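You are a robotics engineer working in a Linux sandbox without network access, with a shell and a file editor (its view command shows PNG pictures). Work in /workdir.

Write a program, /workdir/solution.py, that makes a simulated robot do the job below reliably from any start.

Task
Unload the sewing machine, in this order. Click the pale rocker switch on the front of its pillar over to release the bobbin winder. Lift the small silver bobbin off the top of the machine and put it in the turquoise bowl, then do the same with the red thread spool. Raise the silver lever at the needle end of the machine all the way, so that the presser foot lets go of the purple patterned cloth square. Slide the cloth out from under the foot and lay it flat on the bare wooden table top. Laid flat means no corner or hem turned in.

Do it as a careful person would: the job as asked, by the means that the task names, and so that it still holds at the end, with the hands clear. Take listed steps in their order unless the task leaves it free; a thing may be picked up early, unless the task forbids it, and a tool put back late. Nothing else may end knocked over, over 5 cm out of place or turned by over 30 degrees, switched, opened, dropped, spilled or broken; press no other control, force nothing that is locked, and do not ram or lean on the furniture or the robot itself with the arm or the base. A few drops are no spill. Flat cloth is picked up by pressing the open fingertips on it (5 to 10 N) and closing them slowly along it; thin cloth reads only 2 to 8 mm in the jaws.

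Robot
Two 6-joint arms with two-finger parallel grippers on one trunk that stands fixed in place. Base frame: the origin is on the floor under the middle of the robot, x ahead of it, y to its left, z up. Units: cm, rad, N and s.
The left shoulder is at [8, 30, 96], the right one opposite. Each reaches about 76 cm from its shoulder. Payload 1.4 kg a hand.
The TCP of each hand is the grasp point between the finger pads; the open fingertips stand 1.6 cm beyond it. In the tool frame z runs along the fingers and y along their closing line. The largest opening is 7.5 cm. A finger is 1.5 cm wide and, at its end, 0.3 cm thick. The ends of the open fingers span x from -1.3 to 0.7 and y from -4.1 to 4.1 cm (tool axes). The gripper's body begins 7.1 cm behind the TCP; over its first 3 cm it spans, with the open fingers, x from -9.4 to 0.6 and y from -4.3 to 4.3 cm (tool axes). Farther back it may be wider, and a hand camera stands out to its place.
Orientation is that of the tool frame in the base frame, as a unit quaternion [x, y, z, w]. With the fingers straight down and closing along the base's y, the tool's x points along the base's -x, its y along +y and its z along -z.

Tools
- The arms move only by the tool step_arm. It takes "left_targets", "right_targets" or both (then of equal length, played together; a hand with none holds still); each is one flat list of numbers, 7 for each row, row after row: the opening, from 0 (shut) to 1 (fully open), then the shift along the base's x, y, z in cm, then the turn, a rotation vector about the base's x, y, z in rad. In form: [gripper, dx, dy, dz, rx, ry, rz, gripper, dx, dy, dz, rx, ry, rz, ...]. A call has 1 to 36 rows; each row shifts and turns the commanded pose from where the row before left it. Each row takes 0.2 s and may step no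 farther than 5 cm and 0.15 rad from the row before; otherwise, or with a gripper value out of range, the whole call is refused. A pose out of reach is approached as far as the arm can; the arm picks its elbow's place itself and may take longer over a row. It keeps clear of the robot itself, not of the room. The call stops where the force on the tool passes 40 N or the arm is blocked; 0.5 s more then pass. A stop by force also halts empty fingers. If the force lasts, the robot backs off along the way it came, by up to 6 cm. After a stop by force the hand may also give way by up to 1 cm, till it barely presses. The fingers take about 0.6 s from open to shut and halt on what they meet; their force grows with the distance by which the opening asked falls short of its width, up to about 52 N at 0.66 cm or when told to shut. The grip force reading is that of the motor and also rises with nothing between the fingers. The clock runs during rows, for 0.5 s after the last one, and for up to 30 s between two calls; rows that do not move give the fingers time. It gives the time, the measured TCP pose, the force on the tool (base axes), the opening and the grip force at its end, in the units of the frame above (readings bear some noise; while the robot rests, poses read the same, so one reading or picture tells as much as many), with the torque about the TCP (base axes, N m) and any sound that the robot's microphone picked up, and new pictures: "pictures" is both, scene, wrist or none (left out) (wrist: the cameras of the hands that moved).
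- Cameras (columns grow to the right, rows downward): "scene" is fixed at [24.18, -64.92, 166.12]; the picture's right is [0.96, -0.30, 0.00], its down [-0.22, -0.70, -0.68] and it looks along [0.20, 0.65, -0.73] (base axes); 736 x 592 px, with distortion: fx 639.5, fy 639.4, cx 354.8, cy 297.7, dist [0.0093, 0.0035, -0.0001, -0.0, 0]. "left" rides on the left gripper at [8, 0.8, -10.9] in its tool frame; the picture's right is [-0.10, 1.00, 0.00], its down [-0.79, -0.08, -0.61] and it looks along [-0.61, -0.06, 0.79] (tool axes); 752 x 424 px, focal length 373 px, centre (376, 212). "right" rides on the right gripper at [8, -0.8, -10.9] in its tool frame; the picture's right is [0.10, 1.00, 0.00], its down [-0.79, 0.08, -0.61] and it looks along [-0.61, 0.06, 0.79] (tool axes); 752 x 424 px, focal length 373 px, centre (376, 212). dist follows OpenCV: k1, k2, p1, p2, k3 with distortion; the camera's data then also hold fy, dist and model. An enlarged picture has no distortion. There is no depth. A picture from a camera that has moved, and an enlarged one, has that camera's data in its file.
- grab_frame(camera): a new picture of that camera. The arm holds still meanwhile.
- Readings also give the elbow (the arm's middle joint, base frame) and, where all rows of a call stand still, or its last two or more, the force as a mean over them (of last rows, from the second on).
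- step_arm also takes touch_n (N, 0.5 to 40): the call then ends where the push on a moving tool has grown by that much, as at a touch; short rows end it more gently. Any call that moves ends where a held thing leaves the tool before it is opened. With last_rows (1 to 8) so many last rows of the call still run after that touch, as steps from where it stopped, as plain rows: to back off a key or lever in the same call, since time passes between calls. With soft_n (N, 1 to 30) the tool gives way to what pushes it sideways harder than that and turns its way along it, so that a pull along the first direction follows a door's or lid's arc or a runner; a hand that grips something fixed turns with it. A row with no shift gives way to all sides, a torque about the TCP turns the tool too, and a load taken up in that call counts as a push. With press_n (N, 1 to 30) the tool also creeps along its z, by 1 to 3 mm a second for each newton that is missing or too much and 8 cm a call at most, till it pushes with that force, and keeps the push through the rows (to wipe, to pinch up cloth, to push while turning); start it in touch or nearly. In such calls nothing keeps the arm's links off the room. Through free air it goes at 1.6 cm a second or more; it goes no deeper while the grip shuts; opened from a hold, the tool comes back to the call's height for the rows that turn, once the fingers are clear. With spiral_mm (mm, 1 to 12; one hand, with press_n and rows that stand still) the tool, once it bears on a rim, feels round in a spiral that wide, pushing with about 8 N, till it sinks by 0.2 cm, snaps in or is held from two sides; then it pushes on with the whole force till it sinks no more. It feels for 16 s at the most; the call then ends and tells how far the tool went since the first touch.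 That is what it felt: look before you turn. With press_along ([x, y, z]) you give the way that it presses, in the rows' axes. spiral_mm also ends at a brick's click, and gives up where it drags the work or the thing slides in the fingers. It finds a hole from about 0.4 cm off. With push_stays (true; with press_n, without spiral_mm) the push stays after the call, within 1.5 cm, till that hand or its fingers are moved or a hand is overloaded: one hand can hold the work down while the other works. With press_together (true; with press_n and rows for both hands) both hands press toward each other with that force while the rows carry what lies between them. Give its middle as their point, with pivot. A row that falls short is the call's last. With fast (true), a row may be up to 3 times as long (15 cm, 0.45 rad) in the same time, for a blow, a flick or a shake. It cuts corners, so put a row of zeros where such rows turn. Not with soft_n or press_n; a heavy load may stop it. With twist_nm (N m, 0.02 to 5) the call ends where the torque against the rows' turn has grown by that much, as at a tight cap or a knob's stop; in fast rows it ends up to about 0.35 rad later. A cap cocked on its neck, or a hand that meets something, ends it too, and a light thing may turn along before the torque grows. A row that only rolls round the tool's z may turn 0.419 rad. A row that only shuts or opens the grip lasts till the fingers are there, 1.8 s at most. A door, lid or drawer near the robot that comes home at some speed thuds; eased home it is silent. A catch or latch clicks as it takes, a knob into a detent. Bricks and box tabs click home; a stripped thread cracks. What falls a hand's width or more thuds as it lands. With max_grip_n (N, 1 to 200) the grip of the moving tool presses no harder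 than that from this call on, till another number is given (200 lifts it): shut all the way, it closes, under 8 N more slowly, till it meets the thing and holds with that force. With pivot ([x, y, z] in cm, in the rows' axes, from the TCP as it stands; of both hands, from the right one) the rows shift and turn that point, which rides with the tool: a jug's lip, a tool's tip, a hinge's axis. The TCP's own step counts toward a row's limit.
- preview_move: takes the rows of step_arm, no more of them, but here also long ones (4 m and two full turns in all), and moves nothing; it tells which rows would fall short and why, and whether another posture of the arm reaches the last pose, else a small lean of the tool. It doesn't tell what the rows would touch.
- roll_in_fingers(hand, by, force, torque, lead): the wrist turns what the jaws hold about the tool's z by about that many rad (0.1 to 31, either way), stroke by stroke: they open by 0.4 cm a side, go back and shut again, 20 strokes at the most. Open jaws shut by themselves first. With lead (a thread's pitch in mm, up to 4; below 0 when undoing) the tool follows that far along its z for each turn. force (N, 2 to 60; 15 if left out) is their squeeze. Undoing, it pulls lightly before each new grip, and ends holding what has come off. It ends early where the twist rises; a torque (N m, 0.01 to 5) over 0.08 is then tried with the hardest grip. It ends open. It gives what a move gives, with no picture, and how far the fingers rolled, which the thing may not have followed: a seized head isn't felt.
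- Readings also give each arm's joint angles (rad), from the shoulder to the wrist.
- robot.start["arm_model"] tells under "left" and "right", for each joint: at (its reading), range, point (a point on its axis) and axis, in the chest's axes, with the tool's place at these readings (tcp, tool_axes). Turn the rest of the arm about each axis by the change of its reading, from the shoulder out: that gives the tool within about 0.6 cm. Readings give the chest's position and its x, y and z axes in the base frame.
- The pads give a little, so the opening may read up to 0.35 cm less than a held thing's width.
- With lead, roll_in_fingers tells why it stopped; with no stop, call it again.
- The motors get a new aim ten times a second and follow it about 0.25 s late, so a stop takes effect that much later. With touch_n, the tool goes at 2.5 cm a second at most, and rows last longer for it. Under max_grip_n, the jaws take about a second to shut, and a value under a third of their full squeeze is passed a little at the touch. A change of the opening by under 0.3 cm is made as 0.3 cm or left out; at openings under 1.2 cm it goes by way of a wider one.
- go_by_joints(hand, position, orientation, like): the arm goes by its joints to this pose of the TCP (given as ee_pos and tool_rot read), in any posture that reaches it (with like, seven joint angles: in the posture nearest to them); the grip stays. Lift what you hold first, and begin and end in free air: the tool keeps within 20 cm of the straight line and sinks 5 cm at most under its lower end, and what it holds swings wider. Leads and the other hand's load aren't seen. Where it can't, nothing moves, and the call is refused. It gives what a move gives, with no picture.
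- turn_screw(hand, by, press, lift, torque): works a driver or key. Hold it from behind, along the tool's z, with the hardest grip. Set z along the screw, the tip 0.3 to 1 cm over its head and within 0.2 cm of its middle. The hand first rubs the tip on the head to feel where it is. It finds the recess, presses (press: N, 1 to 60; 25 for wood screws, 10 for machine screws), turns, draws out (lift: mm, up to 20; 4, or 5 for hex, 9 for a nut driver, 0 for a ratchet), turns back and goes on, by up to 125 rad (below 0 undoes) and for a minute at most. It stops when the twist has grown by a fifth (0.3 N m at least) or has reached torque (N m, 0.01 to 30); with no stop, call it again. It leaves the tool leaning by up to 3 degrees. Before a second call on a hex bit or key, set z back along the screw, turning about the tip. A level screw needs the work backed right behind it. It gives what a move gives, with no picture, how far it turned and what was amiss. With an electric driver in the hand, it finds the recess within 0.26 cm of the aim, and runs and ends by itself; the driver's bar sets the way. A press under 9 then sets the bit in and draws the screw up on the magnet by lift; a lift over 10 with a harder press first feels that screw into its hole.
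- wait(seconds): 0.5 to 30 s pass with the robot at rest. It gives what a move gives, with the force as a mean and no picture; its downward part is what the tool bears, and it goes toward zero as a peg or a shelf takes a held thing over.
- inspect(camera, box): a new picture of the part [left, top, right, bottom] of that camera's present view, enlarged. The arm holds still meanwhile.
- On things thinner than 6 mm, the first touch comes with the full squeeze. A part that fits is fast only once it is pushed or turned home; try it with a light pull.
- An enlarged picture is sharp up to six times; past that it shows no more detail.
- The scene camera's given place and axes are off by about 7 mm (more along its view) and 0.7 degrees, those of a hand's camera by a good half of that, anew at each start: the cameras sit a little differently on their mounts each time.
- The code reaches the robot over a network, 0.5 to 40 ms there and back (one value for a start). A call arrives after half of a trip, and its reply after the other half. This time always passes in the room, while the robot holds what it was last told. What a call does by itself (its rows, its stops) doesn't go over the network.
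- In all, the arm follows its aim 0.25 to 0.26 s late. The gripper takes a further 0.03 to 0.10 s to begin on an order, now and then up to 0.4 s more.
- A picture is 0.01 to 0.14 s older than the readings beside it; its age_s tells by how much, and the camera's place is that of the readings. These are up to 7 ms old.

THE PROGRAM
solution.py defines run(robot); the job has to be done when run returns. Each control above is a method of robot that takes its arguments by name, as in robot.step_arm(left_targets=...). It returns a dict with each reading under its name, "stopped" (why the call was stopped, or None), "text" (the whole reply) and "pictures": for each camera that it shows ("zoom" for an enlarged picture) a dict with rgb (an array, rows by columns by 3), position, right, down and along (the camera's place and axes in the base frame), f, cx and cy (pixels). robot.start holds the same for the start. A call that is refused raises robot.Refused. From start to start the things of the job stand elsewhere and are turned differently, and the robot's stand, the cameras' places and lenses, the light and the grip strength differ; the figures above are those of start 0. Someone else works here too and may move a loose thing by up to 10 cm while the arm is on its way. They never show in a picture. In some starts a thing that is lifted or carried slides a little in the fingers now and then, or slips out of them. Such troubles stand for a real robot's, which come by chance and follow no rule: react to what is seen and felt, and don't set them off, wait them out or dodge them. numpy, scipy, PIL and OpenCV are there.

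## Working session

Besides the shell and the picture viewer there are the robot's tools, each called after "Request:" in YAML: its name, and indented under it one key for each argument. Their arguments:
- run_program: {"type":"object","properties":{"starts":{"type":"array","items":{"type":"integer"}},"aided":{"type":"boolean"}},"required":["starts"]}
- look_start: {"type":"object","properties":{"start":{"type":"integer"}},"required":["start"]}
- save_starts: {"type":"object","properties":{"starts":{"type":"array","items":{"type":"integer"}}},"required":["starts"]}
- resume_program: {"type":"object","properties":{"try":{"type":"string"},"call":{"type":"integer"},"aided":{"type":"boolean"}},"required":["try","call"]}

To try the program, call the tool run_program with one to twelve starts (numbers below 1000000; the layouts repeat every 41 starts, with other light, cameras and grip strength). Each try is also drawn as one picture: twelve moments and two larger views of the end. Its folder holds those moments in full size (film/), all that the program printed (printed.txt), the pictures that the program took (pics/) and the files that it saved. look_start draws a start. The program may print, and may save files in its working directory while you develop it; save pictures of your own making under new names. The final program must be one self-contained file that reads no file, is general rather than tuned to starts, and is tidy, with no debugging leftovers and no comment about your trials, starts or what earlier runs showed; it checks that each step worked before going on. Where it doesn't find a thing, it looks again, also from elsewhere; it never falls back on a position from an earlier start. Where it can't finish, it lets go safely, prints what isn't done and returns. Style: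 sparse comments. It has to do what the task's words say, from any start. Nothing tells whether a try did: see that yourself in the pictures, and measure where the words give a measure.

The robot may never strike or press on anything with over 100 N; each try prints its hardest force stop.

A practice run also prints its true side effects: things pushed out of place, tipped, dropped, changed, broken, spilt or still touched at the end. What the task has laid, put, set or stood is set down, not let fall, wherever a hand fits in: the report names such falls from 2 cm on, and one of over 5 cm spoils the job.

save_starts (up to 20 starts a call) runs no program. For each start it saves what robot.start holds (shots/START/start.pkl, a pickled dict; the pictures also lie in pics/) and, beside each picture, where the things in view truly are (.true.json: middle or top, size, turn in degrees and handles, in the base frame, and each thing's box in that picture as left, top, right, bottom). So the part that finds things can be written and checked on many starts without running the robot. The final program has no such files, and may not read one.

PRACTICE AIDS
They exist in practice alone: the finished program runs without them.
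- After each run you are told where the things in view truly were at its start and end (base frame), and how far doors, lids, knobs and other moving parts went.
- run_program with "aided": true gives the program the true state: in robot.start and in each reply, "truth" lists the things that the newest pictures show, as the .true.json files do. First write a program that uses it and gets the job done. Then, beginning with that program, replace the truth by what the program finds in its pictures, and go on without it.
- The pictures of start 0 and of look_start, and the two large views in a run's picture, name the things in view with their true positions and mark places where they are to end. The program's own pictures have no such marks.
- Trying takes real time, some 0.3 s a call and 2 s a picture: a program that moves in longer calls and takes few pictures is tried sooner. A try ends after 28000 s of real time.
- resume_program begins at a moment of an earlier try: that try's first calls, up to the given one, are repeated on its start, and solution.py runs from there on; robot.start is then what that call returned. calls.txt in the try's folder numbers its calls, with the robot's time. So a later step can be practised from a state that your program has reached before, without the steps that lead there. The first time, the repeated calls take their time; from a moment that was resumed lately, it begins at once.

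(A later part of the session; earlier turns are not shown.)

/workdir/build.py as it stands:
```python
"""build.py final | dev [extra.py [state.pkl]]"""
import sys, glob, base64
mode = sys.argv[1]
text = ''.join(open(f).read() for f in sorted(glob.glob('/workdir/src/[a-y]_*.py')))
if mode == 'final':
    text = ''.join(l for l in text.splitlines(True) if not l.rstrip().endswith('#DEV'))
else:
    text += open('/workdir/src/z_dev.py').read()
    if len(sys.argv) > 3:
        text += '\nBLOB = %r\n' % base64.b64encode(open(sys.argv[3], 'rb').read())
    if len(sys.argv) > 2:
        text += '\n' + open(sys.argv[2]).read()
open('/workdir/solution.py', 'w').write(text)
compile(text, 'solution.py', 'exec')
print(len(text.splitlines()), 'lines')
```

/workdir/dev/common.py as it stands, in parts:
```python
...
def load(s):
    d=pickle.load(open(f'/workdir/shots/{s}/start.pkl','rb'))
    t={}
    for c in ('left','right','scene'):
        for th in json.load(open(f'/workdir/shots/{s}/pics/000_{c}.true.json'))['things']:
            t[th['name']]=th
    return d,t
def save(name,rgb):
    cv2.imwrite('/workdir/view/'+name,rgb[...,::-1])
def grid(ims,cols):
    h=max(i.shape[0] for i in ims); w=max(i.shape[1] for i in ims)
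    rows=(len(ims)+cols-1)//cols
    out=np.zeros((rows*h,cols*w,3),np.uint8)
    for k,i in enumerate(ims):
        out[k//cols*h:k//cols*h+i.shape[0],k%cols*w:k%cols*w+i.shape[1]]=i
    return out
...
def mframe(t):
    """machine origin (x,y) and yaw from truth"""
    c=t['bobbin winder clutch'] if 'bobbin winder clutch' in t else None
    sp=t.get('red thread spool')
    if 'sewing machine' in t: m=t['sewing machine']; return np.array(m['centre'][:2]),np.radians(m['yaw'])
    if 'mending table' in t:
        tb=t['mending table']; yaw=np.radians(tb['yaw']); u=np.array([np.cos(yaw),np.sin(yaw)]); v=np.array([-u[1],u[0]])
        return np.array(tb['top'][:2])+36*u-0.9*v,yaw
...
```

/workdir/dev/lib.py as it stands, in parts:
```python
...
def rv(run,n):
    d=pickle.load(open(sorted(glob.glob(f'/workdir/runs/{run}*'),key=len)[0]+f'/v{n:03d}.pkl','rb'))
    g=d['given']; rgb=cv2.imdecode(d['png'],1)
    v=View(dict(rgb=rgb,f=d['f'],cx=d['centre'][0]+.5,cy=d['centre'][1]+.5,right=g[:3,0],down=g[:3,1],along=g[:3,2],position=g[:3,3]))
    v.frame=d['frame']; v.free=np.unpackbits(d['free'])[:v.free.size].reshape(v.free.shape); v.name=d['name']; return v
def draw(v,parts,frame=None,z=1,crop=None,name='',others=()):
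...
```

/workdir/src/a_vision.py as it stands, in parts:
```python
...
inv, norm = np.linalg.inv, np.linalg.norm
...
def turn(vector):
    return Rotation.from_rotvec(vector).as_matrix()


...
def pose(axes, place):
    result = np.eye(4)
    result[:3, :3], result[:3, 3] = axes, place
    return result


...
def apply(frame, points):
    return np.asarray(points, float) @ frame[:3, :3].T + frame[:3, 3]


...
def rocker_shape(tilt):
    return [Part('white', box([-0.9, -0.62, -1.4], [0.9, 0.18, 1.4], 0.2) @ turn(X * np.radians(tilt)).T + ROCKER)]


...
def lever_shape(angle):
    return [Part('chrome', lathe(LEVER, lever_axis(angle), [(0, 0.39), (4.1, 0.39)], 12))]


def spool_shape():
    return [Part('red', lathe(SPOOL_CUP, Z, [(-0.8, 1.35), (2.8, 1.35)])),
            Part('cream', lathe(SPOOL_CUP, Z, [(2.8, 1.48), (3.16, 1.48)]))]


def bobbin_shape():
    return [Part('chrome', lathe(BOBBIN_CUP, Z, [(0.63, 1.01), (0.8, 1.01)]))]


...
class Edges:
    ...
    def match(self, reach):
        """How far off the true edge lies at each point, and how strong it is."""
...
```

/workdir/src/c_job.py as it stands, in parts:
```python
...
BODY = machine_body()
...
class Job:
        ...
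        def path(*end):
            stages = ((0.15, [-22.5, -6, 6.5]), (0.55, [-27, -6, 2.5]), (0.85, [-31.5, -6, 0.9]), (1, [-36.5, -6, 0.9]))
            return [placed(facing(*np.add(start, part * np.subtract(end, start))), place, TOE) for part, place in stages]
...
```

```bash
cd /workdir; cat src/c_job.py; cat src/z_dev.py; cat dev/x1.py; cat dev/res.sh
```

```text
# ----------------------------------------------------------------- the job

BODY = machine_body()


class Bobbin:
    name, width, opening, within, below, ahead = 'bobbin', 2.0, 3.6, 0.2, 1.4, 1.0
    grasp, on_tool = BOBBIN_CUP + Z * 0.35, np.array([0.7, 0, 0.3])
    held = box([-0.2, -1.2, -1], [1.8, 1.2, 1.6])
    truth = 'bobbin'  #DEV


class Spool:
    name, width, opening, within, below, ahead = 'spool', 2.85, 5.5, 0.35, 2.7, -0.4
    grasp, on_tool = SPOOL_CUP + Z * 0.8, np.array([0.7, 0, 0.2])
    held = box([-2.2, -1.7, -1.6], [3.2, 1.7, 2])
    truth = 'red thread spool'  #DEV


class Job:
    def __init__(self, robot):
        self.robot = robot
        self.left, self.right = Hand(robot, 'left'), Hand(robot, 'right')
        self.tilt, self.lever, self.on_top = ROCKER_TILT, LEVER_DOWN, {'spool', 'bobbin'}
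        self.bowl = None

    @property
    def parts(self):
        loose = spool_shape() * ('spool' in self.on_top) + bobbin_shape() * ('bobbin' in self.on_top)
        return BODY + rocker_shape(self.tilt) + lever_shape(self.lever) + loose

    def scene(self):
        return View(self.robot.grab_frame(camera='scene')['pictures']['scene'])

    def get_ready(self):
        for hand, rest in ((self.left, pose(facing(-80, 70), [27, 34, 106])),
                           (self.right, pose(facing(-130, 70), [26, -50, 104]))):
            hand.move(shift(Z * 11) @ hand.tool, rest, within=1.5)
        view = self.scene()
        machine = find_machine(view, self.parts)
        if machine is None:
            raise Unfinished('the sewing machine was not found')
        self.scene_frame = view.frame
        self.bowl = find_bowl(view, self.parts)
        dlog('machine', machine[:3, 3], 'q', view.support, 'bowl', self.bowl)  #DEV
        dev_save(view, 'scene', self.parts + (bowl_shape(self.bowl) if self.bowl is not None else []))  #DEV
        self.left.machine = self.right.machine = machine
        hand = self.right
        hand.calibrate()
        hand.opening = 0
        swing, pitch = hand.choose([(-15, 35), (-25, 35), (-15, 50), (0, 60)], self.overview)
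        hand.move(*self.overview(swing, pitch), within=1.5)
        if not hand.look(self.parts).fitted:
            raise Unfinished('the hand camera does not see the machine')

    @staticmethod
    def overview(swing, pitch):
        return [pose(facing(swing, pitch), [5, -17, 23])]

    def click_rocker(self):
        hand, face = self.right, ROCKER + [0, -0.8, 1.1]
        axes = facing(0.5 * hand.bearing(face), 0)
        far, near, through = (placed(axes, face - axes[:, 2] * gap, TIP) for gap in (4, 0.8, -0.4))
        hand.move(far)
        hand.look(self.parts)
        hand.guide(near, self.parts, 0.2)
        hand.travel(through, pace=0.4, free=False)
        for force in (5, 10, 16, 22, 28):
            if 'click' in str(hand.reply.get('heard')):
                break
            hand.lean(axes[:, 2] * force)
        hand.lean(np.zeros(3))
        hand.move(far)
        self.tilt = -ROCKER_TILT
        hand.look(self.parts)

    def lift_off(self, thing):
        hand = self.right

        def poses(swing, pitch):
            axes = facing(swing, pitch)
            return [placed(axes, thing.grasp + Z * up, thing.on_tool + Z * back)
                    for up, back in ((1, 7), (1, 3), (0.8, 0), (0, 0), (3, 0))]
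        far, near, above, around, _ = poses(*hand.choose([(-20, 5), (-28, 0), (-28, -5)], poses, 0.12))
        hand.opening = thing.opening
        hand.move(shift([0, -5, 0]) @ far, far, within=1.0)
        hand.look(self.parts)
        hand.guide(near, self.parts, 0.3)
        hand.guide(above, self.parts, 0.25)
        for _ in range(6):
            hand.guide(around, self.parts, thing.within)
            width = hand.grip(0, max_grip_n=25)
            if abs(width - thing.width) < 0.35:
                break
            hand.grip(thing.opening)
            around = shift(Z * (0.2 if width > thing.width else -0.2)) @ around
        else:
            raise Unfinished('the %s could not be gripped' % thing.name)
        hand.holding = 0.5
        dev_state(self, 'gripped')  #DEV
        for force in (2, 4, 6, 8, 11, 15, 20):
            hand.lean(Z * force, steady=force > 2)
            if hand.tool[2, 3] > around[2, 3] + 2.2:
                break
        hand.unwind()
        self.on_top.discard(thing.name)
        dev_truth(self, thing.truth)  #DEV

    def put_in_bowl(self, thing):
        hand = self.right

        def poses(swing, pitch):
            axes, ahead = facing(swing, pitch), facing(swing, 0)[:, 2]
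            return [pose(axes, self.bowl + Z * up - ahead * back)
                    for up, back in ((BOWL_HEIGHT + 6, 3), (BOWL_HEIGHT + 2.5, 0), (BOWL_FLOOR + thing.below, -thing.ahead))]
        swing = hand.bearing(self.bowl)
        angles = hand.choose([(swing, 70), (swing, 60), (swing, 50)], poses)
        tool = hand.tool
        out = pose(facing(-20, 10), [tool[0, 3] - 3, -11, 30])
        hand.move(out, poses(*angles)[0], within=1.5)
        for stage in range(2):
            view = hand.look(self.parts, [thing.held], bowl_shape(self.bowl))
            bowl = find_bowl(view, self.parts)
            dlog('  bowl', bowl)  #DEV
            dev_save(view, 'bowl', bowl_shape(bowl) if bowl is not None else ())  #DEV
            if bowl is not None:
                self.bowl = bowl
            hand.travel(poses(*angles)[stage + 1], pace=1.5, free=stage == 0)
        dev_truth(self, thing.truth, 'turquoise bowl')  #DEV
        hand.release(thing.width + 1.2)
        hand.move(*poses(*angles)[1::-1], within=1.5)
        hand.look(self.parts, (), bowl_shape(self.bowl))
        dev_truth(self, thing.truth, 'turquoise bowl')  #DEV

    def raise_lever(self):
        """Grip the rod from the front left, clear of the tension knob, and roll it up to its stop."""
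        hand = self.right

        def holding(ahead, angle, back=0.0):
            across = np.cross(ahead, lever_axis(angle))
            across /= norm(across)
            return placed(np.c_[np.cross(across, ahead), across, ahead], LEVER + 3.4 * lever_axis(angle), Z * (0.6 + back))

        def poses(swing, pitch):
            ahead = facing(swing, pitch)[:, 2]
            return [holding(ahead, *place) for place in ((self.lever, 6), (self.lever, 2.5), (self.lever, 0), (-4, 0), (0, 5))]
        far, near, around, _, away = poses(*hand.choose([(-38, 3), (-38, 0), (-35, 5), (-35, 0)], poses, 0.12))
        hand.opening = 3.0
        hand.move(pose(facing(-25, 25, 20), [-12, -18, 19]), shift([0, -4, 2]) @ far, far, within=1.0)
        hand.look(self.parts)
        hand.guide(near, self.parts, 0.3)
        hand.guide(around, self.parts, 0.25)
        hand.grip(0, max_grip_n=40)
        dev_state(self, 'lever gripped')  #DEV
        angle = self.lever
        for step in [self.lever - 4] + [4] * 8:
            hand.travel(*[holding(around[:3, 2], angle - part * step) for part in (0.25, 0.5, 0.75, 1)], pace=0.8, free=False)
            angle, before = np.degrees(np.arctan(-hand.tool[0, 1] / hand.tool[2, 1])), angle
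            dlog('   angle', angle, 'M', hand.machine[:3, :3].T @ hand.reply['right_moment'])  #DEV
            if angle > before - (2.5 if angle < -1.5 else 1.3):
                break
        self.lever = 0
        hand.grip(3.0)
        hand.travel(away, pace=1.5)
        hand.look(self.parts)
        dev_truth(self, 'presser foot lever', 'presser foot')  #DEV

    def park(self, hand):
        rest = pose(facing(-80, 70), [27, 34, 106]) if hand is self.left else pose(facing(-130, 70), [26, -50, 104])
        tool = hand.tool
        hand.move(pose(facing(-25, 35), [tool[0, 3], tool[1, 3] - 8, 24]), hand.placing(rest), within=1.5)

    def see_cloth(self, place):
        hand = self.left
        hand.opening = FULL_WIDTH
        hand.watch(place, 38, [(-30, 80), (-45, 75), (-15, 80), (-45, 65), (-60, 65)])
        view = hand.look(self.parts)
        cloth = find_cloth(view)
        c = corners_of(cloth)  #DEV
        dev_save(view, 'cloth', marks=c)  #DEV
        dlog('  CLOTH', c.round(1).tolist(), 'sides', norm(c - np.roll(c, 1, 0), axis=1))  #DEV
        return cloth

    def lay_cloth(self):
        """Pinch the front left corner and draw the cloth down onto the table behind it."""
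        hand = self.left
        hand.calibrate()
        cloth = self.see_cloth([-16, -5, BED_TOP])
        corner = cloth[np.argsort(cloth[:, :2] @ [1, 1])[:5]].mean(0)
        dlog('  corner', corner, 'middle', cloth.mean(0))  #DEV
        spot = np.r_[corner[:2] + [3.7, 3.1], BED_TOP + CLOTH_THICK]
        hand.opening = 4.0
        start = hand.choose([(-50, pitch) for pitch in (50, 40, 35, 30, 25, 22)],
                            lambda *angles: [placed(facing(*angles), spot, TOE)], 0.12, BODY[2:])
        axes = facing(*start)

        def path(*end):
            stages = ((0.15, [-22.5, -6, 6.5]), (0.55, [-27, -6, 2.5]), (0.85, [-31.5, -6, 0.9]), (1, [-36.5, -6, 0.9]))
            return [placed(facing(*np.add(start, part * np.subtract(end, start))), place, TOE) for part, place in stages]
        end = hand.choose([(-45, 58), (-45, 65), (-30, 65), (-30, 75), (-30, 85), (-15, 85)], path)
        hand.move(placed(axes, spot + [-5, -5, 6], TOE), placed(axes, spot + Z * 2 - axes[:, 2] * 2, TOE))
        hand.look(self.parts)
        hand.guide(placed(axes, spot + Z, TOE), self.parts, 0.3)
        hand.travel(placed(axes, spot, TOE), free=False)
        hand.pinch(6)
        dev_state(self, 'pinched')  #DEV
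        dev_truth(self, 'unsewn pot holder')  #DEV
        if hand.width < 0.1:
            raise Unfinished('the cloth could not be pinched')
        for target in path(*end):
            hand.travel(target, pace=1.0)
        dev_truth(self, 'unsewn pot holder')  #DEV
        hand.release(4.5)
        hand.travel(shift(Z * 6) @ hand.tool)
        self.see_cloth([-33, -4, 0])
        dev_truth(self, 'unsewn pot holder')  #DEV


def run(robot):
    job = Job(robot)


import time, os
DEV = dict(n=0, log=open('dev.txt', 'w'), views=[], robot=None)
np.set_printoptions(precision=2, suppress=True, linewidth=200)


def dlog(*a):
    print(*a, file=DEV['log'], flush=True)


def dev_step(hand, steps, options):
    r = hand.reply
    total = np.sum(steps, 0)
    sound = [l for l in r['text'].splitlines() if 'sound' in l.lower() or 'hear' in l.lower()]
    t = hand.tool
    dlog('t%.1f' % r['time'], hand.side[0], len(steps), 'd', total[:3], '%.0f' % np.degrees(norm(total[3:])), {k: np.round(v, 1).tolist() for k, v in options.items()} or '', '->', t[:3, 3],
         'pitch %.0f' % np.degrees(-np.arcsin(t[2, 2])), 'w', hand.width, 'g', r[hand.side + '_finger_force'], 'F', hand.machine[:3, :3].T @ r[hand.side + '_contact_force'], r['stopped'] or '', *sound)
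    more = [l for l in r['text'].splitlines() if not l.startswith(('left_', 'right_', 'chest', 'time', 'right joints', 'left joints', 'heard', 'stopped', 'stops so far'))]
    if more:
        dlog('   TEXT', more)


def dev_save(view, name, parts=(), frame=None, marks=()):
    DEV['n'] += 1
    im = np.ascontiguousarray((255 * (view.raw / 255.) ** 0.75).astype(np.uint8))
    if len(parts):
        for p in Edges(view, view.frame if frame is None else frame, parts, (), 4).pixels:
            cv2.circle(im, tuple(p.round().astype(int)), 0, (0, 255, 0), -1)
    for p in marks:
        cv2.circle(im, tuple(np.clip(view.project(p), -999, 9999).round().astype(int)), 3, (255, 255, 0), 1)
    if view.size[0] == 752:
        im = np.ascontiguousarray(im[::-1, ::-1])
    cv2.putText(im, '%d %s' % (DEV['n'], name), (4, 16), 0, 0.55, (255, 255, 0), 2)
    cv2.imwrite('v%03d.jpg' % DEV['n'], im[..., ::-1], [1, 92])
    with open('v%03d.pkl' % DEV['n'], 'wb') as f:
        pickle.dump(dict(png=cv2.imencode('.png', view.raw)[1], f=view.f, centre=view.centre, given=view.given, frame=view.frame, free=np.packbits(view.free), name=name), f)
    return DEV['n']


def dev_look(hand, view, parts, support, before):
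    n = dev_save(view, 'q%.2f' % support, parts)
    dlog('  look v%d q %.2f' % (n, support), 'moved', hand.tool[:3, 3] - before[:3, 3], 'drift', hand.drift, 'skew', np.degrees(rotvec(hand.skew)), 'at', hand.tool[:3, 3])


def dev_mount(hand, shots, mount, support):
    for view, parts in shots:
        n = dev_save(view, 'mount %.2f' % support, parts, mount)
    o = offset(mount, hand.mount, hand.mount[:3, 3])
    dlog('  mount v%d q %.2f' % (n, support), o[:3], np.degrees(o[3:]))


def dev_truth(job, *names):
    r = job.robot.grab_frame(camera='scene')
    dev_save(View(r['pictures']['scene']), 'scene')
    t = r.get('truth')
    if not t:
        return
    t = {x['name']: x for x in (t if isinstance(t, list) else t['things'])}
    if 'sewing machine' in t:
        m = t['sewing machine']
        DEV['M'] = pose(turn(Z * np.radians(m['yaw'])), np.r_[m['centre'][:2], 76])
    M = DEV.get('M', job.right.machine)
    for name in names:
        for k, x in t.items():
            if name == k:
                dlog('  TRUTH', k, apply(inv(M), x['centre']), {a: x[a] for a in ('now', 'tilt', 'lies_open', 'top_z') if a in x}, apply(inv(M), x['own_corners']).round(1).tolist() if 'own_corners' in x else '')


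def dev_state(job, name):
    hands = {h.side: {k: v for k, v in h.__dict__.items() if k not in ('robot', 'reply', 'arm')} for h in (job.left, job.right)}
    arms = {h.side: h.arm.__dict__ for h in (job.left, job.right)}
    rest = {k: v for k, v in job.__dict__.items() if k not in ('robot', 'left', 'right') and not isinstance(v, View)}
    pickle.dump(dict(hands=hands, arms=arms, rest=rest, M=DEV.get('M')), open('state_%s.pkl' % name, 'wb'))
    dlog('=== STATE', name, 'time', job.right.reply['time'], job.left.reply['time'])


def dev_resume(robot, blob):
    import base64
    s = pickle.loads(base64.b64decode(blob))
    job = Job.__new__(Job)
    job.__dict__.update(s['rest'])
    job.robot = robot
    for side in ('left', 'right'):
        h = Hand.__new__(Hand)
        h.__dict__.update(s['hands'][side])
        h.robot, h.arm, h.reply = robot, Arm.__new__(Arm), dict(time=0)
        h.arm.__dict__.update(s['arms'][side])
        setattr(job, side, h)
    if s['M'] is not None:
        DEV['M'] = s['M']
    return job
def run(robot):
    job = Job(robot)
    try:
        job.get_ready()
        dev_truth(job, 'bobbin winder clutch', 'turquoise bowl')
        dev_state(job, 'ready')
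        job.click_rocker()
        dev_truth(job, 'bobbin winder clutch', 'turquoise bowl')
        dev_state(job, 'rocker')
        for thing in (Bobbin, Spool):
            job.lift_off(thing)
            job.put_in_bowl(thing)
            dev_state(job, thing.name)
        job.raise_lever()
        job.park(job.right)
        dev_state(job, 'lever')
        job.lay_cloth()
    except (Unfinished, Slipped) as e:
        print('FAILED', repr(e))
        dlog('FAILED', repr(e))
        dev_truth(job, 'bobbin', 'red thread spool', 'turquoise bowl')
#!/bin/bash
# res.sh RUN STATE xN : build for resuming, print the call number
cd /workdir
python3 build.py dev dev/$3.py runs/$1/state_$2.pkl
t=$(grep -a "=== STATE $2 time" runs/$1/dev.txt | tail -1 | awk '{print ($(NF-1)>$NF)?$(NF-1):$NF}')
grep -a -A2 " $t s" runs/$1/calls.txt
```

View /workdir/start0/pics/000_scene.png

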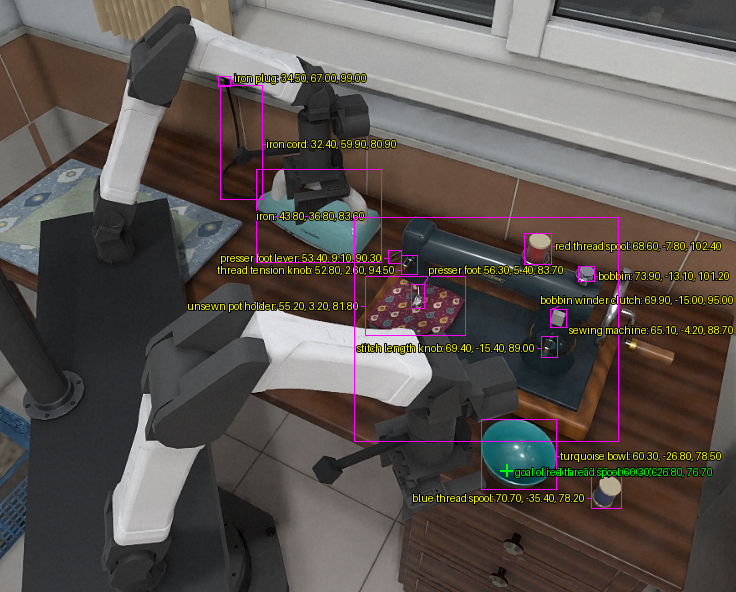

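```bash
cd /workdir; ls runs | tail -15; ls runs/030_start*| head -80; cat dev/lib.py dev/reach.py dev/sheet.py; ls shots | head -60
```

```text
025_start0
026_start0
027_start0
028_start0
028_start23
028_start4
029_start4
030_start1
030_start14
030_start23
030_start27
030_start30
030_start40
030_start6
030_start8
runs/030_start1:
calls.txt
dev.txt
film
film.png
pics
printed.txt
solution.py
state_bobbin.pkl
state_gripped.pkl
state_lever gripped.pkl
state_lever.pkl
state_pinched.pkl
state_ready.pkl
state_rocker.pkl
state_spool.pkl
v001.jpg
v001.pkl
v002.jpg
v002.pkl
v003.jpg
v003.pkl
v004.jpg
v004.pkl
v005.jpg
v005.pkl
v006.jpg
v006.pkl
v007.jpg
v007.pkl
v008.jpg
v008.pkl
v009.jpg
v009.pkl
v010.jpg
v010.pkl
v011.jpg
v011.pkl
v012.jpg
v012.pkl
v013.jpg
v013.pkl
v014.jpg
v014.pkl
v015.jpg
v015.pkl
v016.jpg
v016.pkl
v017.jpg
v017.pkl
v018.jpg
v018.pkl
v019.jpg
v019.pkl
v020.jpg
v020.pkl
v021.jpg
v021.pkl
v022.jpg
v022.pkl
v023.jpg
v023.pkl
v024.jpg
v024.pkl
v025.jpg
v025.pkl
v026.jpg
v026.pkl
v027.jpg
v027.pkl
v028.jpg
v028.pkl
v029.jpg
v029.pkl
v030.jpg
v030.pkl
v031.jpg
v031.pkl
v032.jpg
v032.pkl
import sys,glob,time; sys.path.insert(0,'/workdir/dev')
from common import *
exec(''.join(l for f in sorted(glob.glob('/workdir/src/[a-y]_*.py')) for l in open(f) if not (l.rstrip().endswith('#DEV') and ('dlog' in l or 'dev_' in l))))
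np.set_printoptions(precision=2,suppress=True,linewidth=200)
def rv(run,n):
    d=pickle.load(open(sorted(glob.glob(f'/workdir/runs/{run}*'),key=len)[0]+f'/v{n:03d}.pkl','rb'))
    g=d['given']; rgb=cv2.imdecode(d['png'],1)
    v=View(dict(rgb=rgb,f=d['f'],cx=d['centre'][0]+.5,cy=d['centre'][1]+.5,right=g[:3,0],down=g[:3,1],along=g[:3,2],position=g[:3,3]))
    v.frame=d['frame']; v.free=np.unpackbits(d['free'])[:v.free.size].reshape(v.free.shape); v.name=d['name']; return v
def draw(v,parts,frame=None,z=1,crop=None,name='',others=()):
    im=cv2.resize(gam(v.raw,0.75),None,fx=z,fy=z,interpolation=cv2.INTER_CUBIC)
    if len(parts):
        E=Edges(v,v.frame if frame is None else frame,parts,others,4)
        if len(E):
            m,s=E.match(3)
            for p,a,b in zip(E.pixels,m,s): cv2.circle(im,tuple(((p+.5)*z-.5).round().astype(int)),1,(0,255,0) if abs(a)<1.5 and b>0.3 else (255,0,255),-1)
    if v.size[0]==752: im=im[::-1,::-1]
    if crop: im=im[int(crop[1]*z):int(crop[3]*z),int(crop[0]*z):int(crop[2]*z)]
    return label(im,name)
import sys; sys.path.insert(0,'/workdir/dev')
from common import *
exec(open('/workdir/src/a_vision.py').read()+open('/workdir/src/b_hand.py').read())
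import types
def hands(s):
    d,t=load(s); o,yaw=mframe(t); r=types.SimpleNamespace(start=d)
    H={k:Hand(r,k) for k in('left','right')}
    for h in H.values(): h.machine=pose(turn(Z*yaw),np.r_[o,76])
    return H
LAY=[0,1,4,6,8,27,40,23,30]
if __name__=='__main__':
    import time
    print(facing(0,90).round(2), facing(-90,90).round(2))
    for s in LAY:
        h=hands(s)['right']; t0=time.time()
        print('layout',s,'bobbin; rows pitch -5..15, cols swing -40..10')
        for p in (-5,0,5,10,15):
            print(p,' '.join('%5.2f'%h.slack(placed(facing(a,p),BOBBIN_CUP+Z*0.25,(0.7,0,0.3))) for a in (-40,-30,-20,-10,0,10)))
    print(time.time()-t0)
import sys,glob,cv2,numpy as np
run=sys.argv[1]; ids=[]
for a in sys.argv[2].split(','):
    ids+=list(range(int(a.split('-')[0]),int(a.split('-')[1])+1)) if '-' in a else [int(a)]
cols=int(sys.argv[3]) if len(sys.argv)>3 else 3
sc=float(sys.argv[4]) if len(sys.argv)>4 else 0.66
d=sorted(glob.glob(f'/workdir/runs/{run}*'),key=len)[0]
ims=[cv2.imread(f'{d}/v{i:03d}.jpg') for i in ids]
ims=[cv2.resize(i,None,fx=sc,fy=sc,interpolation=cv2.INTER_AREA) for i in ims if i is not None]
w=max(i.shape[1] for i in ims); rows=[]
for k in range(0,len(ims),cols):
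    h=max(i.shape[0] for i in ims[k:k+cols]); r=np.zeros((h,w*cols,3),np.uint8)
    for j,i in enumerate(ims[k:k+cols]): r[:i.shape[0],j*w:j*w+i.shape[1]]=i
    rows.append(r)
cv2.imwrite('/workdir/view/a.png',np.concatenate(rows))
0
1
10
11
12
13
14
15
16
17
18
19
2
20
21
22
23
24
25
26
27
28
29
3
30
31
32
33
34
35
36
37
38
39
4
40
41
5
6
64
7
71
8
9
```

```bash
cd /workdir; grep -ah "F \[" runs/0[23]*/dev.txt | sed 's/.*F \[[^]]*\]//' | sed 's/[0-9.]\+/N/g' | sort | uniq -c | sort -rn | head -20; grep -av "  err " runs/030_start27/dev.txt | tail -22 | cut -c1-260; cat dev/common.py
```

```text
    926  
     41  stopped in row N (right hand): the force on the tool passed its limit at N N (the readings are from after the stop); the commanded pose is now the measured one
     19  stopped in row N (right hand): the arm was blocked (hand on something outside); the commanded pose is now the measured one
      9   heard: click
      1  stopped in row N (right hand): the held thing left the tool; the commanded pose is now the measured one heard: thud
      1  stopped in row N (right hand): the held thing left the tool; the commanded pose is now the measured one
      1  stopped in row N (right hand): the force on the tool passed its limit at N N (the readings are from after the stop); the commanded pose is now the measured one heard: click
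      1  stopped in row N (right hand): the arm was blocked; the commanded pose is now the measured one
      1  stopped in row N (left hand): the held thing left the tool; the commanded pose is now the measured one
t44.2 r 3 d [-0.05  0.04 -0.4 ] 1  -> [12.33 -0.43 25.62] pitch 7 w 3.6 g 0.0 F [2.68 1.71 1.3 ] 
t45.4 r 3 d [ 0.4  -0.21 -0.93] 4  -> [12.3  -0.18 25.6 ] pitch 5 w 3.6 g 0.1 F [0.7  0.57 2.3 ] 
t46.5 r 3 d [ 0.1  -0.22  0.93] 1  -> [12.51 -0.28 25.72] pitch 5 w 3.6 g 0.0 F [-1.13  0.42 -0.4 ] 
  look v15 q 0.61 moved [-0.25  0.16 -0.02] drift [-0.17 -2.47 -0.52] skew [-0.85 -1.42  0.57] at [12.26 -0.12 25.7 ]
t49.3 r 3 d [0. 0. 0.] 0 {'max_grip_n': 25} -> [12.35 -0.15 25.7 ] pitch 5 w 0.0 g 0.0 F [-2.18 -1.92 -0.3 ] 
t50.8 r 3 d [0. 0. 0.] 0  -> [12.37 -0.17 25.7 ] pitch 5 w 3.6 g 0.0 F [-2.18 -2.2   0.2 ] 
t51.9 r 3 d [-0.23  0.   -0.48] 1  -> [12.34 -0.24 25.38] pitch 5 w 3.6 g 0.0 F [1.12 2.13 1.4 ] 
  look v16 q 0.63 moved [ 0.07 -0.03  0.02] drift [-0.11 -2.49 -0.49] skew [-0.82 -1.45  0.51] at [12.4  -0.26 25.41]
t54.8 r 3 d [0. 0. 0.] 0 {'max_grip_n': 25} -> [12.42 -0.22 25.55] pitch 5 w 0.08 g 0.1 F [-1.26 -1.7   0.  ] 
t56.1 r 3 d [0. 0. 0.] 0  -> [12.46 -0.29 25.41] pitch 5 w 3.56 g 0.0 F [1.55 1.14 0.7 ] 
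  look v17 q 0.63 moved [ 0.02 -0.01 -0.01] drift [-0.09 -2.5  -0.51] skew [-0.75 -1.46  0.49] at [12.48 -0.3  25.39]
t58.1 r 3 d [0. 0. 0.] 0 {'max_grip_n': 25} -> [12.39 -0.26 25.37] pitch 5 w 1.92 g 21.2 F [2.04 1.92 1.4 ] 
=== STATE gripped time 58.1 2.6
t59.8 r 6 d [0.29 0.04 2.85] 4  -> [12.43 -0.22 25.61] pitch 5 w 1.92 g 21.2 F [-0.07  0.07 -1.7 ] 
t61.5 r 6 d [0.11 0.03 2.89] 4 {'press_n': 4.0, 'press_along': [0.0, 0.0, 1.0]} -> [12.68  0.16 30.31] pitch -1 w 1.92 g 21.7 F [-4.29 -3.63 -2.9 ] 
  TRUTH bobbin [12.8   0.35 30.  ] {'tilt': 5} 
  chose (np.float64(0.2515367067340011), (np.float64(-49.709913322122794), 60))
t64.8 r 17 d [-15.3  -13.63 -19.62] 68  -> [ 10.5  -15.94  21.78] pitch 35 w 0.0 g 42.7 F [-0.85 -0.57  0.6 ] stopped in row 10 (right hand): the held thing left the tool; the commanded pose is now the measured one heard: thud
FAILED Slipped()
  TRUTH bobbin [-15.2  -18.74   1.  ] {'tilt': 90} 
  TRUTH red thread spool [ 4.95  0.   26.4 ] {'tilt': 0} 
  TRUTH turquoise bowl [ 13.72 -18.38   2.5 ] {'tilt': 0} 
import pickle, json, numpy as np, cv2
def load(s):
    d=pickle.load(open(f'/workdir/shots/{s}/start.pkl','rb'))
    t={}
    for c in ('left','right','scene'):
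        for th in json.load(open(f'/workdir/shots/{s}/pics/000_{c}.true.json'))['things']:
            t[th['name']]=th
    return d,t
def save(name,rgb):
    cv2.imwrite('/workdir/view/'+name,rgb[...,::-1])
def grid(ims,cols):
    h=max(i.shape[0] for i in ims); w=max(i.shape[1] for i in ims)
    rows=(len(ims)+cols-1)//cols
    out=np.zeros((rows*h,cols*w,3),np.uint8)
    for k,i in enumerate(ims):
        out[k//cols*h:k//cols*h+i.shape[0],k%cols*w:k%cols*w+i.shape[1]]=i
    return out
def label(im,s):
    im=np.ascontiguousarray(im); cv2.putText(im,str(s),(4,16),0,0.55,(255,255,0),2); return im
def mframe(t):
    """machine origin (x,y) and yaw from truth"""
    c=t['bobbin winder clutch'] if 'bobbin winder clutch' in t else None
    sp=t.get('red thread spool')
    if 'sewing machine' in t: m=t['sewing machine']; return np.array(m['centre'][:2]),np.radians(m['yaw'])
    if 'mending table' in t:
        tb=t['mending table']; yaw=np.radians(tb['yaw']); u=np.array([np.cos(yaw),np.sin(yaw)]); v=np.array([-u[1],u[0]])
        return np.array(tb['top'][:2])+36*u-0.9*v,yaw
def tom(p,o,yaw):
    u=np.array([np.cos(yaw),np.sin(yaw)]); v=np.array([-u[1],u[0]]); d=np.array(p[:2])-o
    return np.round([d@u,d@v,p[2]],1).tolist()
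def proj(pic,P):
    d=np.atleast_2d(P)-pic['position']; z=d@pic['along']
    return np.c_[pic['cx']+pic['f']*(d@pic['right'])/z,pic['cy']+pic['f']*(d@pic['down'])/z]
def gam(im,g=0.7): return (255*(im/255.)**g).astype(np.uint8)
```

```bash
cd /workdir; cat > dev/t12.py <<'E'
import sys; sys.path.insert(0,'/workdir/dev')
from lib import *
for s in list(range(42))+[64,71]:
    d,t=load(s); o,yaw=mframe(t); M=pose(turn(Z*yaw),np.r_[o,76]); p=d['pictures']['scene']
    print(s,np.round(p['position']),np.round(p['along'],2),'mach',np.round(apply(inv(M),p['position'])),round(p['f']))
E
python3 dev/t12.py
```

```text
0 [ 24. -65. 166.] [ 0.2   0.65 -0.73] mach [ 14. -72.  90.] 640
1 [ 36. -73. 165.] [ 0.16  0.65 -0.74] mach [ 18. -69.  89.] 629
2 [ 23. -66. 168.] [ 0.2   0.64 -0.74] mach [ 14. -74.  92.] 657
3 [ 96.   1. 173.] [-0.58 -0.11 -0.81] mach [18. 26. 97.] 783
4 [ 70. -44. 174.] [-0.29  0.44 -0.85] mach [ 36. -20.  98.] 635
5 [ 36.  -8. 194.] [ 0.1   0.08 -0.99] mach [-18. -23. 118.] 715
6 [ 22. -69. 158.] [ 0.21  0.75 -0.63] mach [ 20. -81.  82.] 667
7 [ 23. -67. 164.] [ 0.21  0.67 -0.71] mach [ 15. -74.  88.] 644
8 [ 22. -16. 190.] [ 0.15  0.21 -0.97] mach [-12. -39. 114.] 638
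9 [  30. -112.  170.] [ 0.16  0.8  -0.57] mach [  41. -101.   94.] 811
10 [ 51. -54. 174.] [-0.03  0.58 -0.81] mach [ 30. -50.  98.] 674
11 [  13. -115.  144.] [ 0.18  0.92 -0.36] mach [  47. -110.   68.] 811
12 [ 28. -63. 167.] [ 0.17  0.63 -0.76] mach [ 16. -68.  91.] 622
13 [ 41. -81. 156.] [ 0.21  0.74 -0.63] mach [ 27. -71.  80.] 652
14 [ 17. -88. 126.] [ 0.26  0.92 -0.28] mach [ 25. -93.  50.] 642
15 [ 35. -89. 198.] [ 0.12  0.6  -0.79] mach [ 29. -81. 122.] 811
16 [104.  -4. 174.] [-0.58 -0.09 -0.81] mach [18. 27. 98.] 783
17 [ 27. -59. 173.] [ 0.17  0.57 -0.8 ] mach [ 11. -66.  97.] 632
18 [ 87.   2. 176.] [-0.55 -0.1  -0.83] mach [ 16.  25. 100.] 770
19 [ 98.  -5. 166.] [-0.67 -0.02 -0.74] mach [28. 28. 90.] 799
20 [ 45. -74. 155.] [ 0.02  0.75 -0.66] mach [ 35. -63.  79.] 664
21 [ 90.   1. 174.] [-0.58 -0.09 -0.81] mach [19. 26. 98.] 775
22 [ 33. -58. 176.] [ 0.06  0.54 -0.84] mach [ 21. -56. 100.] 647
23 [ 46.  72. 153.] [-0.05 -0.89 -0.46] mach [-91. -17.  77.] 811
24 [ 37. -26. 189.] [ 0.03  0.25 -0.97] mach [  1. -31. 113.] 603
25 [ 77. -70. 201.] [-0.23  0.52 -0.82] mach [ 55. -38. 125.] 811
26 [  1. -50. 169.] [ 0.51  0.5  -0.7 ] mach [-23. -78.  93.] 695
27 [  47. -118.  164.] [ 0.05  0.84 -0.54] mach [ 63. -89.  88.] 811
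28 [ 15. -15. 191.] [ 0.31  0.25 -0.92] mach [-22. -48. 115.] 740
29 [ 18. -18. 190.] [ 0.23  0.23 -0.95] mach [-18. -38. 114.] 662
30 [ 35. -32. 201.] [ 0.07  0.11 -0.99] mach [ -7. -18. 125.] 691
31 [ 23. -89. 196.] [ 0.1   0.63 -0.77] mach [ 35. -85. 120.] 811
32 [ 30. -61. 172.] [ 0.09  0.57 -0.81] mach [ 20. -60.  96.] 633
33 [ 89. -59. 206.] [-0.34  0.41 -0.84] mach [ 51. -17. 130.] 811
34 [ 45. -72. 169.] [ 0.08  0.61 -0.78] mach [ 24. -62.  93.] 643
35 [ 22. -14. 191.] [ 0.26  0.17 -0.95] mach [-23. -38. 115.] 728
36 [ 42. -67. 171.] [ 0.04  0.6  -0.8 ] mach [ 28. -61.  95.] 659
37 [ 27. -91. 192.] [ 0.07  0.65 -0.76] mach [ 39. -83. 116.] 811
38 [ 62. -53. 173.] [-0.12  0.52 -0.84] mach [ 32. -37.  97.] 709
39 [ 98.   1. 173.] [-0.59 -0.08 -0.8 ] mach [20. 26. 97.] 773
40 [ 30. -72. 164.] [ 0.21  0.72 -0.66] mach [ 18. -78.  88.] 675
41 [ 44. -55. 177.] [ 0.03  0.5  -0.87] mach [ 21. -51. 101.] 632
64 [ 90. -40. 170.] [-0.51  0.35 -0.79] mach [21. 27. 94.] 798
71 [ 35. -78. 179.] [ 0.06  0.54 -0.84] mach [ 40. -18. 103.] 780
```

```bash
cd /workdir; ls runs/030_start27/*.jpg | tail -3; ls runs/030_start14/pics runs/030_start14; grep -a "look\|bowl\|STATE" runs/030_start6/dev.txt | cut -c1-120 | sed -n 1,45p
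```

```text
runs/030_start27/v017.jpg
runs/030_start27/v018.jpg
runs/030_start27/v019.jpg
runs/030_start14:
calls.txt
dev.txt
film
film.png
pics
printed.txt
solution.py
v001.jpg
v001.pkl

runs/030_start14/pics:
000_left.json
000_left.png
000_right.json
000_right.png
000_scene.json
000_scene.png
004_scene.json
004_scene.png
005_scene.json
005_scene.png
machine [63.41  3.42 76.  ] q 0.8788732394366198 bowl [ -3.72 -21.1   -0.  ]
  look v4 q 0.81 moved [-1.   -1.6  -1.21] drift [-1.   -1.6  -1.21] skew [-1.67  4.1   0.65] at [  3.73 -18.61  21.75]
  TRUTH turquoise bowl [ -3.82 -21.21   2.5 ] {'tilt': 0} 
=== STATE ready time 14.6 2.8
  look v6 q 0.56 moved [ 0.11  0.68 -0.85] drift [-0.89 -0.92 -2.07] skew [-1.83  4.98  0.23] at [ 9.79 -9.19 19.14]
  look v7 q 0.58 moved [ 0.07  0.16 -0.09] drift [-0.81 -0.76 -2.16] skew [-1.89  4.99  0.13] at [10.61 -6.93 19.97]
  look v8 q 0.59 moved [-0.1   0.03  0.05] drift [-0.91 -0.73 -2.11] skew [-2.03  5.01  0.21] at [ 9.51 -9.99 19.89]
  TRUTH turquoise bowl [ -3.82 -21.21   2.5 ] {'tilt': 0} 
=== STATE rocker time 29.1 2.8
  look v10 q 0.49 moved [ 0.15  0.11 -0.2 ] drift [-0.76 -0.63 -2.31] skew [-1.9   4.94  0.08] at [10.22 -6.66 27.75]
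  look v11 q 0.46 moved [ 0.07 -0.11 -0.15] drift [-0.69 -0.74 -2.46] skew [-2.04  4.64 -0.05] at [11.59 -3.21 27.08]
  look v12 q 0.48 moved [-0.01 -0.02 -0.09] drift [-0.7  -0.76 -2.55] skew [-2.04  4.66 -0.1 ] at [11.38 -3.1  27.22]
  look v13 q 0.44 moved [-0.   -0.01 -0.01] drift [-0.7  -0.77 -2.55] skew [-2.2   4.58 -0.23] at [12.46 -0.24 26.81]
  look v14 q 0.54 moved [-0.03 -0.04 -0.03] drift [-0.73 -0.8  -2.58] skew [-2.13  4.56 -0.21] at [12.33 -0.4  26.01]
=== STATE gripped time 40.4 2.8
  look v16 q 0.78 moved [-0.38 -1.11  2.07] drift [-1.11 -1.92 -0.52] skew [-1.09  3.59  0.02] at [ -5.15 -25.12  13.08]
  bowl [ -3.71 -21.18  -0.  ]
  look v18 q 0.62 moved [ 0.11 -0.06  0.06] drift [-1.   -1.97 -0.45] skew [-1.02  3.75  0.15] at [ -3.36 -21.51   7.65]
  bowl [ -3.69 -21.15  -0.  ]
  TRUTH turquoise bowl [ -3.68 -21.07   2.5 ] {'tilt': 0} 
  look v21 q 0.70 moved [ 0.09 -0.05 -0.01] drift [-0.92 -2.03 -0.47] skew [-1.03  3.78  0.28] at [ -4.52 -24.3   10.86]
  TRUTH turquoise bowl [ -3.61 -20.86   2.5 ] {'tilt': 0} 
=== STATE bobbin time 55.9 2.8
  look v23 q 0.59 moved [-0.11  0.53 -1.96] drift [-1.02 -1.5  -2.43] skew [-0.76  4.62 -0.2 ] at [ 2.35 -6.45 26.2 ]
  look v24 q 0.42 moved [-0.02  0.07 -0.09] drift [-1.04 -1.43 -2.52] skew [-0.71  4.4  -0.12] at [ 3.93 -2.68 28.16]
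  look v25 q 0.33 moved [0. 0. 0.] drift [-1.04 -1.43 -2.52] skew [-0.71  4.4  -0.12] at [ 5.03  0.01 27.82]
  look v26 q 0.32 moved [0. 0. 0.] drift [-1.04 -1.43 -2.52] skew [-0.71  4.4  -0.12] at [ 5.03  0.01 27.82]
  look v27 q 0.32 moved [0. 0. 0.] drift [-1.04 -1.43 -2.52] skew [-0.71  4.4  -0.12] at [ 5.03  0.01 27.82]
  look v28 q 0.31 moved [0. 0. 0.] drift [-1.04 -1.43 -2.52] skew [-0.71  4.4  -0.12] at [ 5.03  0.01 27.82]
  look v29 q 0.31 moved [0. 0. 0.] drift [-1.04 -1.43 -2.52] skew [-0.71  4.4  -0.12] at [ 5.03  0.01 27.82]
  look v30 q 0.38 moved [-0.1   0.13 -0.08] drift [-1.14 -1.3  -2.59] skew [-0.47  4.36  0.02] at [ 4.82 -0.02 26.8 ]
=== STATE gripped time 68.8 2.8
  look v32 q 0.50 moved [0.21 0.   0.85] drift [-0.93 -1.3  -1.74] skew [-0.28  1.89  0.94] at [ -4.46 -24.16  12.07]
  bowl None
  look v34 q 0.59 moved [-0.4  -0.66  0.93] drift [-1.33 -1.96 -0.82] skew [-0.66  2.23  1.6 ] at [ -4.11 -21.79   8.43]
  bowl [ -4.1  -20.74  -0.  ]
  TRUTH turquoise bowl [ -3.61 -20.86   2.5 ] {'tilt': 0} 
  look v37 q 0.77 moved [ 0.35 -0.08  0.29] drift [-0.99 -2.04 -0.53] skew [-1.08  3.61  0.5 ] at [ -4.47 -23.57  11.32]
  TRUTH turquoise bowl [ -3.61 -20.86   2.5 ] {'tilt': 0} 
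=== STATE spool time 84.8 2.8
  look v39 q 0.21 moved [0. 0. 0.] drift [-0.99 -2.04 -0.53] skew [-1.08  3.61  0.5 ] at [-22.59  -3.93  14.11]
  look v40 q 0.47 moved [-0.06  0.43 -2.05] drift [-1.05 -1.62 -2.58] skew [-1.24  5.3  -0.41] at [-20.43  -0.66  11.36]
  look v41 q 0.26 moved [0. 0. 0.] drift [-1.05 -1.62 -2.58] skew [-1.24  5.3  -0.41] at [-20.39  -1.17  13.57]
  look v42 q 0.27 moved [0. 0. 0.] drift [-1.05 -1.62 -2.58] skew [-1.24  5.3  -0.41] at [-20.39  -1.17  13.57]
  look v43 q 0.28 moved [0. 0. 0.] drift [-1.05 -1.62 -2.58] skew [-1.24  5.3  -0.41] at [-20.39  -1.17  13.57]
```

```bash
cd /workdir; python3 dev/sheet.py 030_start6 14,21,25,32,34,37,39,40,41 3 0.66
```

```text
(no output)
```

View /workdir/view/a.png

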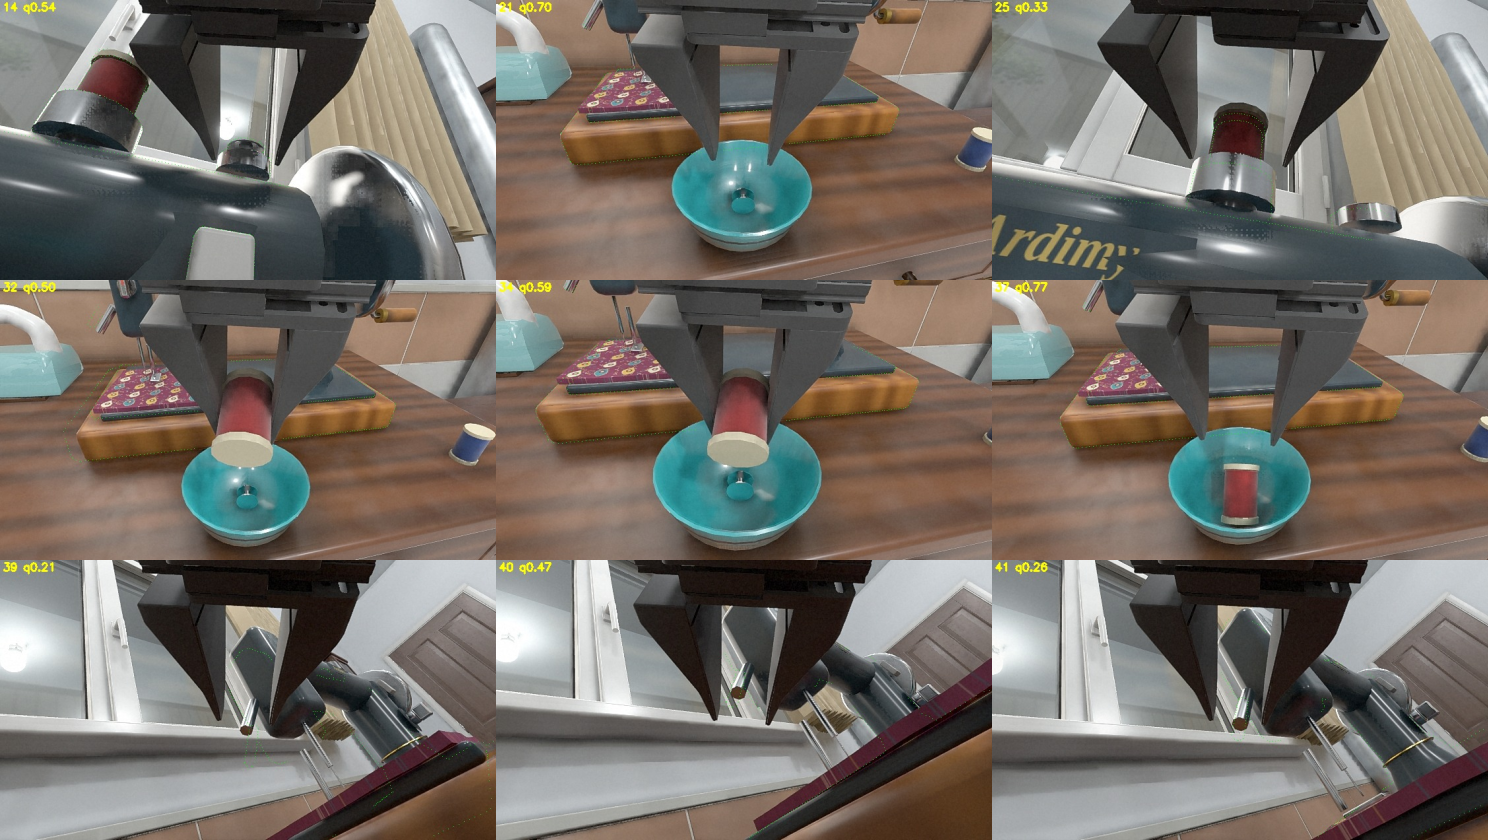

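```bash
cd /workdir; for r in runs/028_start0 runs/028_start23 runs/028_start4 runs/030_start*; do echo $r; grep -a "  look v\|STATE" $r/dev.txt | awk '/look/{printf "%s ", substr($4,3)} /STATE/{printf "|%s| ", $3}'; echo; done
```

```text
runs/028_start0
86 |ready| 62 61 58 |rocker| 66 60 52 58 |gripped| 85 83 73 |bobbin| 77 68 59 57 46 47 |gripped| 77 60 71 |spool| 67 57 66 68 |lever| 79 |lever| 88 79 77 |pinched| 87 
runs/028_start23
78 |ready| 61 52 58 |rocker| 45 45 46 51 |gripped| 82 72 75 |bobbin| 65 59 48 54 |gripped| 83 73 82 |spool| 62 51 45 |lever| 85 |lever| 89 74 74 |pinched| 96 
runs/028_start4
77 |ready| 53 53 54 61 |rocker| 49 47 44 48 |gripped| 98 96 97 |bobbin| 53 56 39 37 |gripped| 98 92 97 |spool| 56 44 55 |lever| 90 |lever| 88 88 83 |pinched| 
runs/030_start1
88 |ready| 61 61 67 |rocker| 52 55 49 54 |gripped| 94 85 85 |bobbin| 67 60 52 44 |gripped| 92 86 94 |spool| 61 53 59 64 60 |lever| 85 |lever| 97 68 51 |pinched| 94 
runs/030_start14

runs/030_start23
79 |ready| 57 52 58 |rocker| 49 55 46 51 |gripped| 83 71 79 |bobbin| 66 58 46 52 |gripped| 81 72 81 |spool| 59 53 54 |lever| 85 |lever| 92 74 56 |pinched| 79 
runs/030_start27
72 |ready| 61 61 69 |rocker| 47 41 36 48 53 61 63 63 |gripped| 
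runs/030_start30
68 |ready| 57 57 55 62 |rocker| 43 42 43 47 |gripped| 93 99 96 |bobbin| 53 46 47 38 35 36 |gripped| 98 95 94 |spool| 49 56 49 |lever| 89 |lever| 93 82 62 65 |pinched| 94 
runs/030_start40
59 |ready| 50 50 47 |rocker| 49 45 06 53 55 43 41 54 02 72 53 66 70 58 58 17 61 46 50 58 12 64 02 16 62 03 56 47 54 43 60 |gripped| 87 69 51 |bobbin| 34 34 34 16 34 35 35 35 34 34 34 34 34 33 34 34 34 34 34 34 34 33 33 35 34 35 37 33 37 37 38 37 35 38 33 18 39 38 39 38 38 
runs/030_start6
81 |ready| 56 58 59 |rocker| 49 46 48 44 54 |gripped| 78 62 70 |bobbin| 59 42 33 32 32 31 31 38 |gripped| 50 59 77 |spool| 21 47 26 27 28 28 33 34 32 31 33 |lever| 88 |lever| 92 78 53 |pinched| 96 
runs/030_start8
87 |ready| 61 60 63 |rocker| 53 53 48 52 |gripped| 87 77 83 |bobbin| 66 57 61 61 |gripped| 75 80 96 |spool| 55 53 50 |lever| 83 |lever| 94 73 52 |pinched| 92 
```

```bash
cd /workdir; cat > dev/looks.py <<'E'
import sys,re; sys.path.insert(0,'/workdir/dev')
def looks(run):
    """(n, q, tilt, lever, on_top, stage) of each look in a run"""
    out=[]; stage='start'; top={'spool','bobbin'}; tilt=8; lever=50; g=0; pend=[]
    for l in open(f'/workdir/runs/{run}/dev.txt',errors='ignore'):
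        m=re.match(r'  look v(\d+) q (\S+)',l)
        if m: out.append([int(m[1]),float(m[2]),tilt,lever,set(top),stage])
        if l.startswith('=== STATE'):
            stage=l.split('STATE ')[1].split(' time')[0]
            if stage=='rocker': tilt=-8; out[-1][2]=-8
            if stage=='gripped': top.discard(['bobbin','spool'][g]); stage+=str(g); g+=1
            if stage=='lever gripped': lever=0
    return out
RUNS=['028_start0','028_start4']+['030_start%d'%i for i in (1,6,8,23,27,30)]
E
cat > dev/t13.py <<'E'
import sys; sys.path.insert(0,'/workdir/dev')
from lib import *
from looks import *
def parts_of(l): return BODY+rocker_shape(l[2])+lever_shape(l[3])+spool_shape()*('spool' in l[4])+bobbin_shape()*('bobbin' in l[4])
if __name__=='__main__':
    ims=[]
    for run,n in [('030_start6',14),('030_start6',30),('030_start6',40),('030_start30',13),('030_start30',27),('028_start4',25)]:
        l=[x for x in looks(run) if x[0]==n][0]
        ims.append(draw(rv(run,n),parts_of(l),name='%s %d %.2f'%(run,n,l[1])))
    save('a.png',grid(ims,2))
E
python3 dev/t13.py
```

```text
(no output)
```

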